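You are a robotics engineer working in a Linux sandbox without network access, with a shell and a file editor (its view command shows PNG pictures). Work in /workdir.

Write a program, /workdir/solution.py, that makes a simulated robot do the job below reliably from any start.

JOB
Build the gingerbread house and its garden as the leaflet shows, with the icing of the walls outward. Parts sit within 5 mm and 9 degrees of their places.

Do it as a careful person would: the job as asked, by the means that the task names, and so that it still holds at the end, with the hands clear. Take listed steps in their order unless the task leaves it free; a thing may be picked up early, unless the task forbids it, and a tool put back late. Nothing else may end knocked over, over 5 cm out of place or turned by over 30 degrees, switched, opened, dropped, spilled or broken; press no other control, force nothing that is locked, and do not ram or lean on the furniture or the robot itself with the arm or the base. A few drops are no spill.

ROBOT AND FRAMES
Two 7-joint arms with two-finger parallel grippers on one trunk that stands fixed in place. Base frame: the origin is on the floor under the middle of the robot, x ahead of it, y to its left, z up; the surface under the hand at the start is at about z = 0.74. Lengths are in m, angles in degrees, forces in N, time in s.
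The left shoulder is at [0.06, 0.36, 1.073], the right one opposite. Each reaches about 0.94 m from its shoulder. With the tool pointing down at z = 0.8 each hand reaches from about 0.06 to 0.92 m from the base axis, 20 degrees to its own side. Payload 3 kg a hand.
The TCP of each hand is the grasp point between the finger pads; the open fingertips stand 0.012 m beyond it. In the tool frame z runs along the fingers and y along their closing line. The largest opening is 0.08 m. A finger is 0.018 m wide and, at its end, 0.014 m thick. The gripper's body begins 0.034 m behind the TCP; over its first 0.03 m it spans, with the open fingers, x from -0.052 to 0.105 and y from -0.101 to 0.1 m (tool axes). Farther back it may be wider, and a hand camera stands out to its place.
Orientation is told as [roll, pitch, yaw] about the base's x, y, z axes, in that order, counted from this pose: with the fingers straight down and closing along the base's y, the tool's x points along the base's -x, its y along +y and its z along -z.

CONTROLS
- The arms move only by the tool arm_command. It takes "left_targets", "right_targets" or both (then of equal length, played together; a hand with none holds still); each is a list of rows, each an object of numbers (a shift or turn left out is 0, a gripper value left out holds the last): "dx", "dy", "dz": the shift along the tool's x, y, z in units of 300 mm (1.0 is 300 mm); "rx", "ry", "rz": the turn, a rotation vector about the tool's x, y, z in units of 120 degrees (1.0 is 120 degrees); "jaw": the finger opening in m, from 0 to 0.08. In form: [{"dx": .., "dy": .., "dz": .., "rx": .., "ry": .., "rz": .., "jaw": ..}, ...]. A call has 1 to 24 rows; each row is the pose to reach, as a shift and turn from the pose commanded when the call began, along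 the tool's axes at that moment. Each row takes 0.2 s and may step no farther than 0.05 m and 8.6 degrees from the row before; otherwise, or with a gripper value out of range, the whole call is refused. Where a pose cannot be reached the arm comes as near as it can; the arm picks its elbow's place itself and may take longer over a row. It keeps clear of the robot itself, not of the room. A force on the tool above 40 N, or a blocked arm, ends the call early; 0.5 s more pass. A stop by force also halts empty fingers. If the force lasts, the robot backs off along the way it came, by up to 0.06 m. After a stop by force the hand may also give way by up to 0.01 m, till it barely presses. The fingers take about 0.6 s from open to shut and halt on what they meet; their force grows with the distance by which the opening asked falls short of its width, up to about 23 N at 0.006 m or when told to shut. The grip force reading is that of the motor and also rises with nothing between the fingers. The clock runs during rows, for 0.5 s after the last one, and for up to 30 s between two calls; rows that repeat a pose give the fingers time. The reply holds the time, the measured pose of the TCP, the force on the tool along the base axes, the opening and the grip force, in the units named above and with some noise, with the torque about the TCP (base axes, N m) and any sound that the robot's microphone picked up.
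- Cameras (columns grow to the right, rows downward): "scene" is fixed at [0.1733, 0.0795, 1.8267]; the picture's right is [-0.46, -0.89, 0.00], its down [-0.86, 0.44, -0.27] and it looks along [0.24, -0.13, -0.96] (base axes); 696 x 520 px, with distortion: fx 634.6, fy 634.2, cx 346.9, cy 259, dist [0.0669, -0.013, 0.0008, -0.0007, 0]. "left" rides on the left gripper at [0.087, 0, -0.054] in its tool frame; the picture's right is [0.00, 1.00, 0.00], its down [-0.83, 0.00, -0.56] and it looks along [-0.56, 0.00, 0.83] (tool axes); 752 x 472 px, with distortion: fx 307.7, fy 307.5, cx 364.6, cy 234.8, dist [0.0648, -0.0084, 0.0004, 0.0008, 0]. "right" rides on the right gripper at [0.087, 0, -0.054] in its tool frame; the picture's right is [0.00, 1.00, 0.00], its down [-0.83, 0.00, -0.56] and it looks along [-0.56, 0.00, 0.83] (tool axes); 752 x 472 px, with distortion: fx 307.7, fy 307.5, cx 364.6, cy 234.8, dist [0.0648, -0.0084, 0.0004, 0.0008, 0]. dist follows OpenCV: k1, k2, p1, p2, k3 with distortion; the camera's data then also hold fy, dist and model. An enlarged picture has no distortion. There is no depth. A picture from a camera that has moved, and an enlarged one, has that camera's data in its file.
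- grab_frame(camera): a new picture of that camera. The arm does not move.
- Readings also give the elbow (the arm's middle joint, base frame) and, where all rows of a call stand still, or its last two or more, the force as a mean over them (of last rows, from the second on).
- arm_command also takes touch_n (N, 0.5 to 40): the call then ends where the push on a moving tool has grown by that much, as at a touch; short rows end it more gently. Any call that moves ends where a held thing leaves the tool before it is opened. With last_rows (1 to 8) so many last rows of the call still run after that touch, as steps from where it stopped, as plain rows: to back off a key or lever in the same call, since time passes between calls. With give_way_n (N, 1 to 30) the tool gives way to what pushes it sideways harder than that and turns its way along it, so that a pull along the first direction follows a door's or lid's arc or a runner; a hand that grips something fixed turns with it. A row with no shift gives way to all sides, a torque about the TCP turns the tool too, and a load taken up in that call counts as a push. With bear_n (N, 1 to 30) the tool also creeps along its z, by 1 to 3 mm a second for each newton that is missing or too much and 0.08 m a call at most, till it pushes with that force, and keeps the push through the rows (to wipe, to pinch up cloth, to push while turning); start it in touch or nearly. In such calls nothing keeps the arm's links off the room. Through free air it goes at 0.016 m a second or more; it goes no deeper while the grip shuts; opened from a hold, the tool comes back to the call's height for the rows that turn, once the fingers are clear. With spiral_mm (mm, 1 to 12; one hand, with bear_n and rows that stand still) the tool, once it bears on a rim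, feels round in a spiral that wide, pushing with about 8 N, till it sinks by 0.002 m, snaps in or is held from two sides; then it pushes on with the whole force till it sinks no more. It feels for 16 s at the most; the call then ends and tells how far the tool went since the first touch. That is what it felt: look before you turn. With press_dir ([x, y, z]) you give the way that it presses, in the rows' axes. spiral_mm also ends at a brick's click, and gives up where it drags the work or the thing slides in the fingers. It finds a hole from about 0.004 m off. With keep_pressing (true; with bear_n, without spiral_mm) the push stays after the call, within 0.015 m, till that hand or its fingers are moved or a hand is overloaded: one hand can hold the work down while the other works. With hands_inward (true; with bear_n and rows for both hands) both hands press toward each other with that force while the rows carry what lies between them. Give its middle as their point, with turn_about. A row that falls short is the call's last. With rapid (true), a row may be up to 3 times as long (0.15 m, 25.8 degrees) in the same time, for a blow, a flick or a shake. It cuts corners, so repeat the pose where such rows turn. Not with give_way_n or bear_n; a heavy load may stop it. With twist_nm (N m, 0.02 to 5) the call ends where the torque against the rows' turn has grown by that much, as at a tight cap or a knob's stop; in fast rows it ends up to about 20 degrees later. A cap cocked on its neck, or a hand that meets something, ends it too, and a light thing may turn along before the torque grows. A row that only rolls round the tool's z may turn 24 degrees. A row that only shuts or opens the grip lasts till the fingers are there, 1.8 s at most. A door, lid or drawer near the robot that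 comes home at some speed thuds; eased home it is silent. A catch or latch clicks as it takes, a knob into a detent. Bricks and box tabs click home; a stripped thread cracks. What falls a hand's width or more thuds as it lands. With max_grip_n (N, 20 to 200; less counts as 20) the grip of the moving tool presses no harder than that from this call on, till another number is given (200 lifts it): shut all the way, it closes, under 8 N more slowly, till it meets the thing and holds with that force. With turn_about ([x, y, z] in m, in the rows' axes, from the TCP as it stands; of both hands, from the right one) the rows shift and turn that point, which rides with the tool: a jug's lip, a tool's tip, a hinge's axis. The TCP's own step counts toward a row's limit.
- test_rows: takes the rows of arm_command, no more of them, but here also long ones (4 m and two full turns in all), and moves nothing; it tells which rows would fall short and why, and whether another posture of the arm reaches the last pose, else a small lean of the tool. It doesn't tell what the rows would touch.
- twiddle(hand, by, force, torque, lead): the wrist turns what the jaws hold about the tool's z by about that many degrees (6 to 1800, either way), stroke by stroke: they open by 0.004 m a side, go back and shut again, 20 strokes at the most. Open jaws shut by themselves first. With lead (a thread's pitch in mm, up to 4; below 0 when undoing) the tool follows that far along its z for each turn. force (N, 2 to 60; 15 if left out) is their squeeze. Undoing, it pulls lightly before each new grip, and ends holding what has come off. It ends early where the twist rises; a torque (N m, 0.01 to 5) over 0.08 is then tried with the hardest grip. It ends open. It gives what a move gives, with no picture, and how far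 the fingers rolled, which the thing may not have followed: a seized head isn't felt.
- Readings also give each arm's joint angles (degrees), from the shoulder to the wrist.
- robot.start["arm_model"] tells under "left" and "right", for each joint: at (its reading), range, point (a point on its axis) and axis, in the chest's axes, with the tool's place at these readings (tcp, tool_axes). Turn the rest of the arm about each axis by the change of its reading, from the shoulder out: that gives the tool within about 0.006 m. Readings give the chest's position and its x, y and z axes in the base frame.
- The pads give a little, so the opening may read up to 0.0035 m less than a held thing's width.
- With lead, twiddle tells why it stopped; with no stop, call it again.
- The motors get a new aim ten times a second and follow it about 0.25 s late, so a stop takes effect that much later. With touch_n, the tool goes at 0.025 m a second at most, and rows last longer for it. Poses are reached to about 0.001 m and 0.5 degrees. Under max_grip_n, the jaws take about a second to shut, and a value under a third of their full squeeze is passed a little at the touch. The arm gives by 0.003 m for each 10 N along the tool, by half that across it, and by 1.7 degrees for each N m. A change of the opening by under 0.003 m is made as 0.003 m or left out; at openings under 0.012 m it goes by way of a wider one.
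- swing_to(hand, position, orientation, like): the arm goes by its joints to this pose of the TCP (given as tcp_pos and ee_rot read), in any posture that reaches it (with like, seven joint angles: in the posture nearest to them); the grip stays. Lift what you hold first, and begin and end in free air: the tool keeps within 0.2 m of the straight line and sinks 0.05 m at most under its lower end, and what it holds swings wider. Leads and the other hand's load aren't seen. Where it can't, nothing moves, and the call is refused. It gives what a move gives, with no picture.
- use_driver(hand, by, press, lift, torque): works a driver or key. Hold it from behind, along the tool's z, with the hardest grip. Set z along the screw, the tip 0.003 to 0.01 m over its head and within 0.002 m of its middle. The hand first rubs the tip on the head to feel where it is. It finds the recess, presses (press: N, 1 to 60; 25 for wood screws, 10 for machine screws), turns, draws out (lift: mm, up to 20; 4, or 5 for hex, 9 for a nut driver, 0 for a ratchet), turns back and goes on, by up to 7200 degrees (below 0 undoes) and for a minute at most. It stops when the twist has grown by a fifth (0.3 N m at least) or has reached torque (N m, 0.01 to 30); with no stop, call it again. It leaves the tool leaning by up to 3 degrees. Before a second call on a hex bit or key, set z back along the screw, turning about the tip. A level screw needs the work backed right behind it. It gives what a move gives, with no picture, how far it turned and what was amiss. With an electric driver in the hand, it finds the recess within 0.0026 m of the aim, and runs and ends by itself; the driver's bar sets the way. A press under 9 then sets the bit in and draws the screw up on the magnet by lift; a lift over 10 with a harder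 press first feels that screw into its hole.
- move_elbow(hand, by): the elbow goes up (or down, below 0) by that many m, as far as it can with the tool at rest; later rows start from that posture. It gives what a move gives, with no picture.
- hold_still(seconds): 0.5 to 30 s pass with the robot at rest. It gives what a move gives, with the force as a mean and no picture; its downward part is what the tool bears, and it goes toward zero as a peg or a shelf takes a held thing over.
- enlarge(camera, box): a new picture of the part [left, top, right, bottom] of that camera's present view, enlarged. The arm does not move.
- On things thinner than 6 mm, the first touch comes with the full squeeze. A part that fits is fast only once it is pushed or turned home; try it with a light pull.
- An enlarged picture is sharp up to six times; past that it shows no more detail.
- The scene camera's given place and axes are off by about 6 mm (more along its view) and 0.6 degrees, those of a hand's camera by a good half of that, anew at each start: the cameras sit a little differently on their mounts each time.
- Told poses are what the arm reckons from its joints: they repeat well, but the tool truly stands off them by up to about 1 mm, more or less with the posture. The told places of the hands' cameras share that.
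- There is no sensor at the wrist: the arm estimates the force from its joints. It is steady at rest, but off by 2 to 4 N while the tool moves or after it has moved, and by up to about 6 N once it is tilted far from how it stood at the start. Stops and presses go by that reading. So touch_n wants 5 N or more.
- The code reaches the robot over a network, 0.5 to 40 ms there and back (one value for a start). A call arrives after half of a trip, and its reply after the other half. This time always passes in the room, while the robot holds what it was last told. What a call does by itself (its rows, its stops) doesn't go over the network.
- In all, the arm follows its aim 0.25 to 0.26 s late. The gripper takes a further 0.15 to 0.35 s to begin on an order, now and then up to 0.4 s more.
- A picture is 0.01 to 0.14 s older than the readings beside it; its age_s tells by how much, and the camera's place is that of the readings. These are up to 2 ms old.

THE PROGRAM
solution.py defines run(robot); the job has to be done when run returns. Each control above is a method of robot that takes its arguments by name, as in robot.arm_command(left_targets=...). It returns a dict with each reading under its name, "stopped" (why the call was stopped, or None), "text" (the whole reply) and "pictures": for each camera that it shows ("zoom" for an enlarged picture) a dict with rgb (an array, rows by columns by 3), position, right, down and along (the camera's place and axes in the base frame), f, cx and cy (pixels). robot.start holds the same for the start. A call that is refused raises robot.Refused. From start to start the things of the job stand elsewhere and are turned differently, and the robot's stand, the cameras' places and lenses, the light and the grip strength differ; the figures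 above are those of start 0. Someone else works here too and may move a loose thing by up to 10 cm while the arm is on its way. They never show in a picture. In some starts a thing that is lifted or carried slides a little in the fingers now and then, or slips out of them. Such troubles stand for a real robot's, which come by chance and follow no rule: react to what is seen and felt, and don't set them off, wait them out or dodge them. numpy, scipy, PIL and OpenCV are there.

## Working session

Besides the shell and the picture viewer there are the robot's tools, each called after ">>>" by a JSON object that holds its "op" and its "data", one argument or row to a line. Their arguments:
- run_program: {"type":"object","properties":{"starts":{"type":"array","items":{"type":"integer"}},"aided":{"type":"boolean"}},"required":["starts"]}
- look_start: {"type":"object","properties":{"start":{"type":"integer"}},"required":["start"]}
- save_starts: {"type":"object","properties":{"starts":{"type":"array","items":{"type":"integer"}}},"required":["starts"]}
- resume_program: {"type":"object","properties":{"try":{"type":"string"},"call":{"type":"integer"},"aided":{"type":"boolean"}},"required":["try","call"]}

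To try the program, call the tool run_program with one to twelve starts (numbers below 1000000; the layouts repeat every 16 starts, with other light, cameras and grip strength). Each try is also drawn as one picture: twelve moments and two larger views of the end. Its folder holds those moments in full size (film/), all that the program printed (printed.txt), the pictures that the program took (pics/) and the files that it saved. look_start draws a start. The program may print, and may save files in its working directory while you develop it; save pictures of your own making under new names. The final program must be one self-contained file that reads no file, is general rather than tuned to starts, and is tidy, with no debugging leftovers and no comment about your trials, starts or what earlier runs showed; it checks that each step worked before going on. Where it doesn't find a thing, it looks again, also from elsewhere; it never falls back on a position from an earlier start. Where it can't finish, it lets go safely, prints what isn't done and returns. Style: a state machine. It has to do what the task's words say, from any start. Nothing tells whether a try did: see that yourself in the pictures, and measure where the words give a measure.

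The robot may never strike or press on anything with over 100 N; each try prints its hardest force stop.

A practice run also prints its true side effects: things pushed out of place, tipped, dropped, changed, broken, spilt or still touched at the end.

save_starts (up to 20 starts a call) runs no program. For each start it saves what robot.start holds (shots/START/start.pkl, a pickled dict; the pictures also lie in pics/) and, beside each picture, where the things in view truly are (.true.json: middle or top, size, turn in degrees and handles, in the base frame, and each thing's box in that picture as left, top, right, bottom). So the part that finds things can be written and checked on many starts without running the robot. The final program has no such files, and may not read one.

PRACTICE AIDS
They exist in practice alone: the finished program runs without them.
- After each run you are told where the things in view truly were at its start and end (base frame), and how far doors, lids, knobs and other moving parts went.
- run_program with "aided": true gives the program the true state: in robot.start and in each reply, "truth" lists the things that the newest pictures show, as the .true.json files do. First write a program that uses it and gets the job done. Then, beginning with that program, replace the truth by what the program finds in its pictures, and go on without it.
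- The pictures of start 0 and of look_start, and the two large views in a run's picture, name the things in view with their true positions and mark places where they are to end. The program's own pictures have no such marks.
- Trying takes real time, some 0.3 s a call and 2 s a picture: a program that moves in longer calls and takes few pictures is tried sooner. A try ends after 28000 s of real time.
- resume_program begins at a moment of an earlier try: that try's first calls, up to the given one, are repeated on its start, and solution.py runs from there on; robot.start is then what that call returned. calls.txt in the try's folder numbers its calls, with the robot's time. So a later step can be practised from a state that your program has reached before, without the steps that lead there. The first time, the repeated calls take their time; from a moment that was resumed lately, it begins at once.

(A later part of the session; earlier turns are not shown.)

View /workdir/pics/a.png

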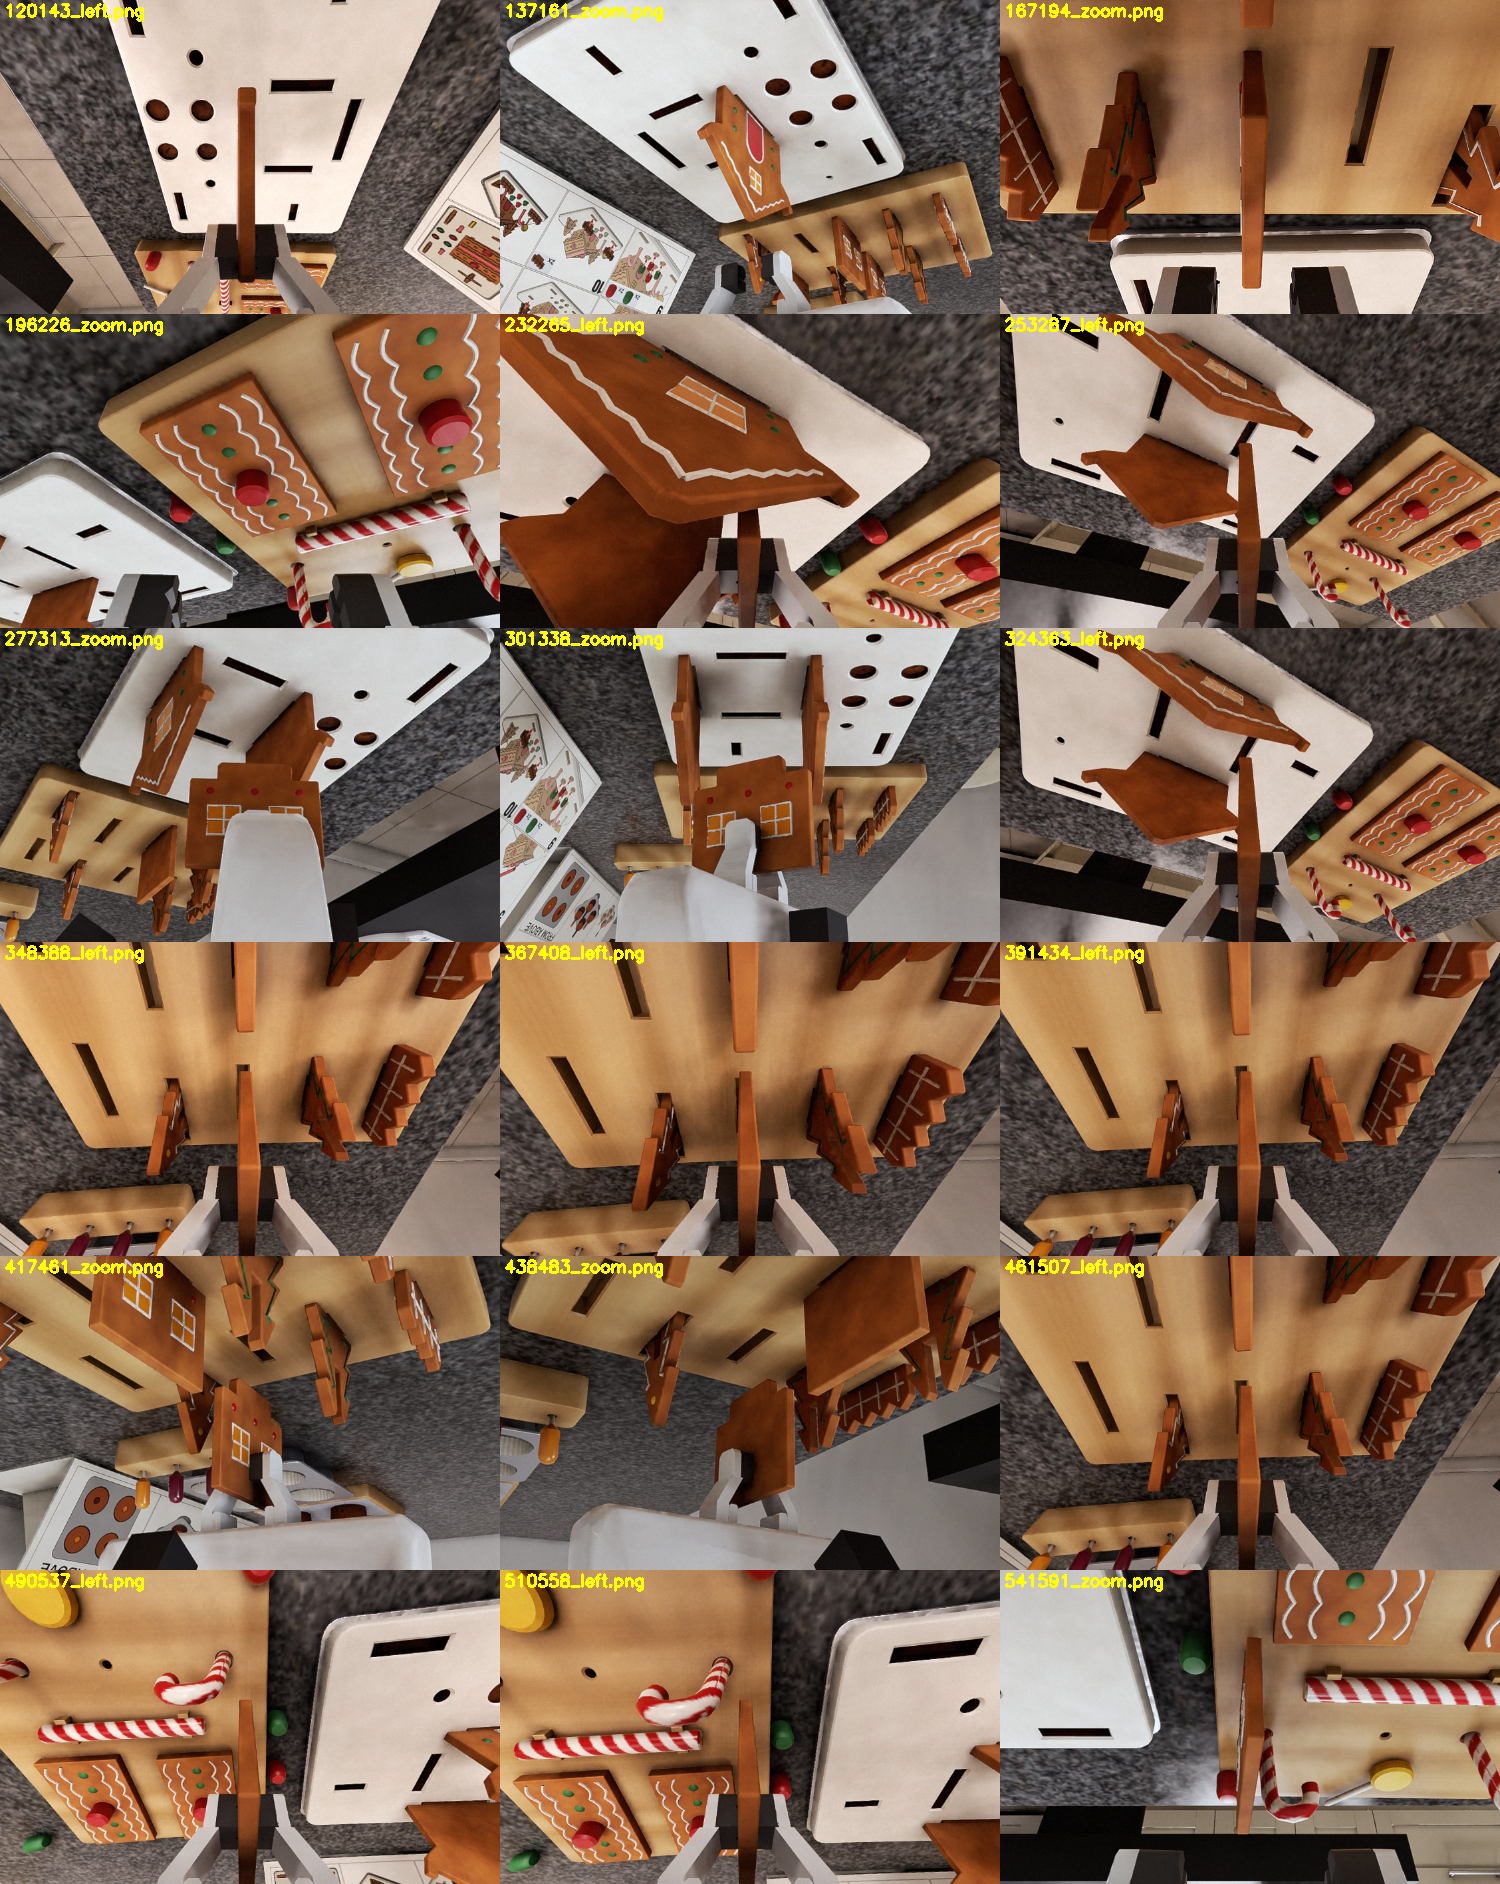

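View /workdir/pics/b.png

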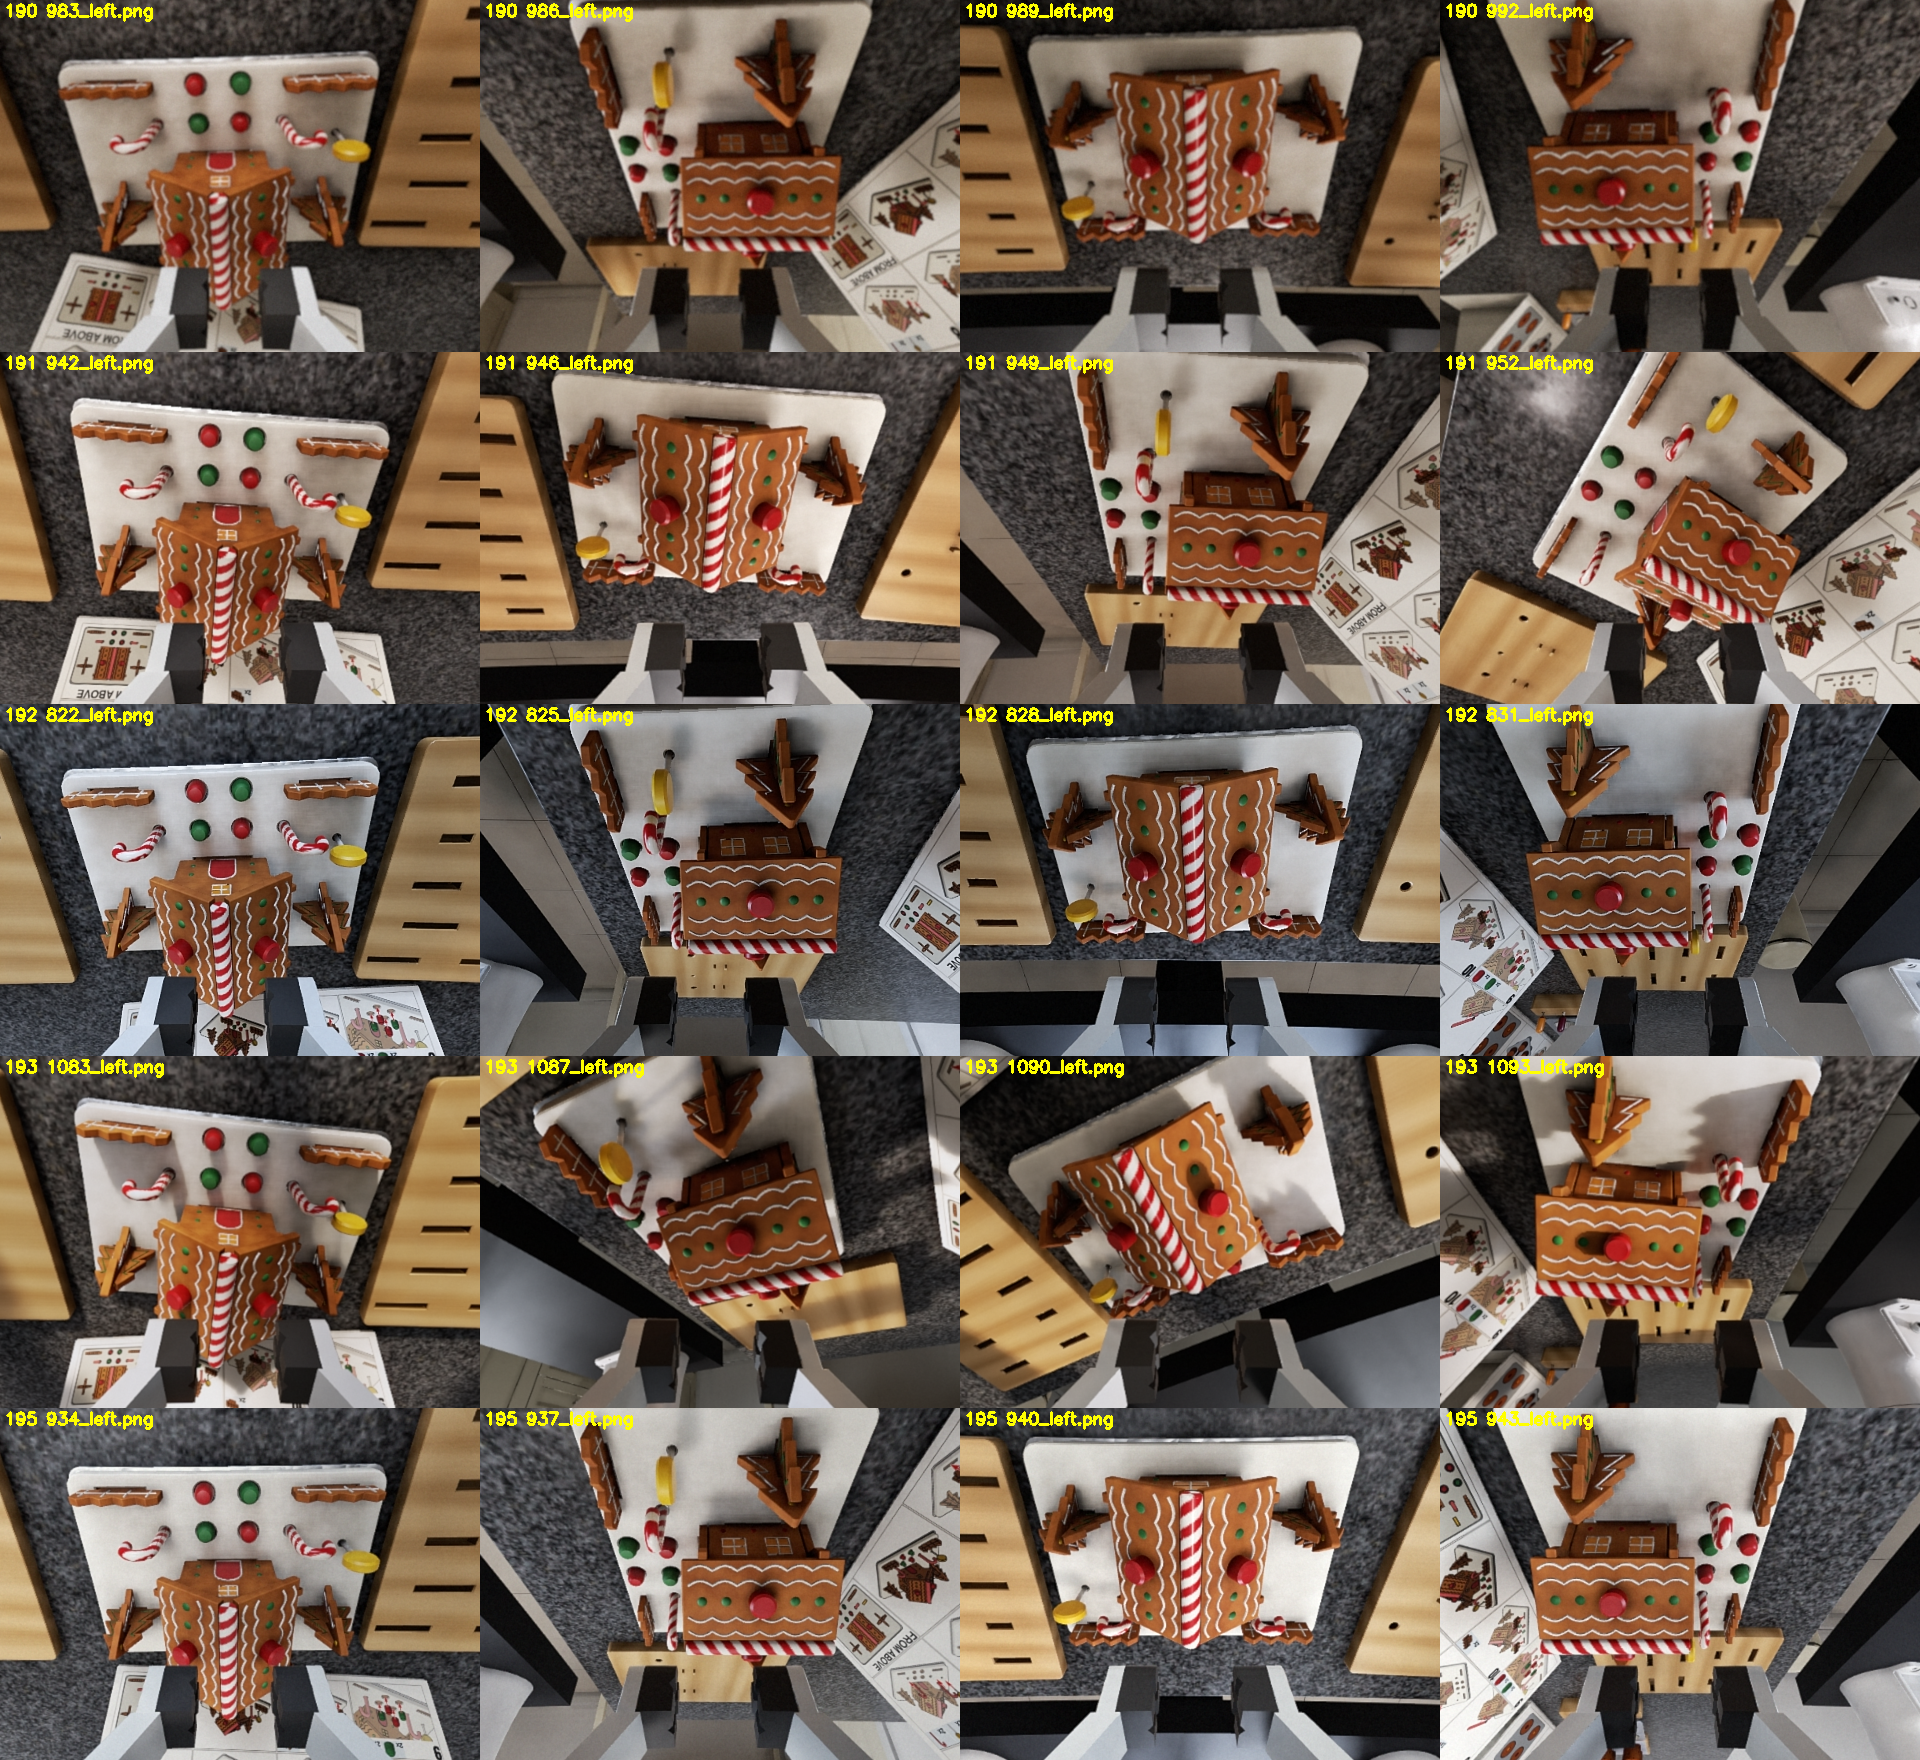

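View /workdir/pics/c.png

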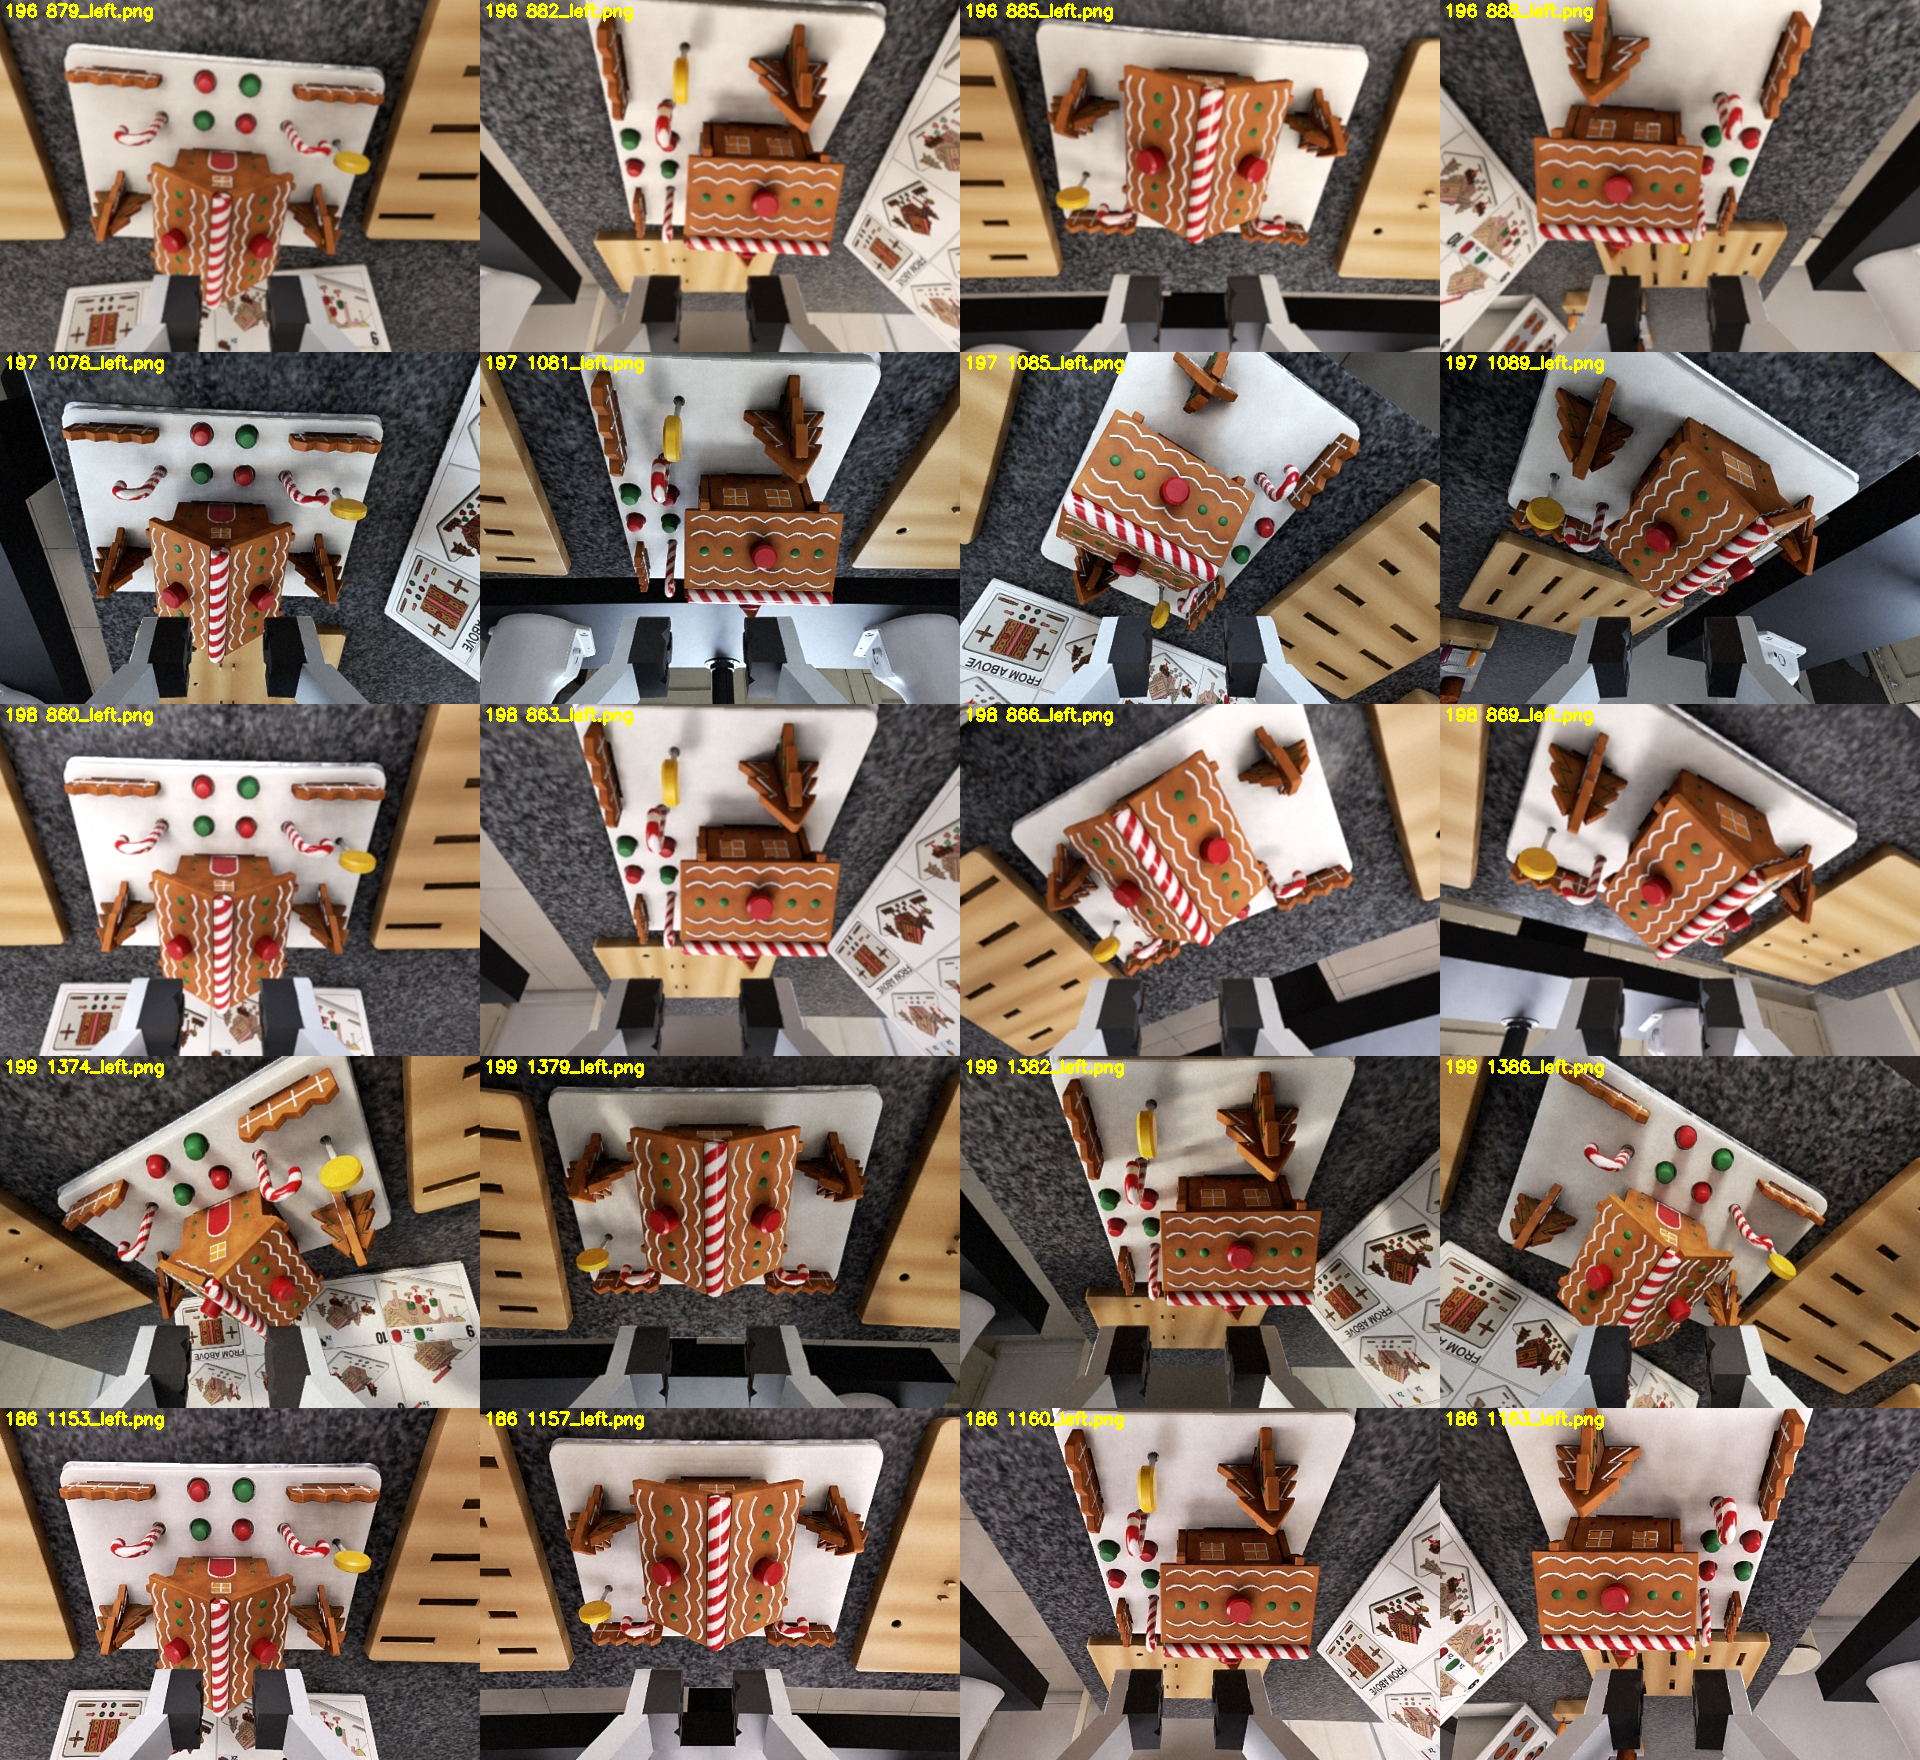

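```bash
cd /workdir; cmp solution.py runs/077_start190/solution.py && echo "same as the version run"; grep -c "open(\|pickle\|truth" solution.py
```

```text
same as the version run
0
```

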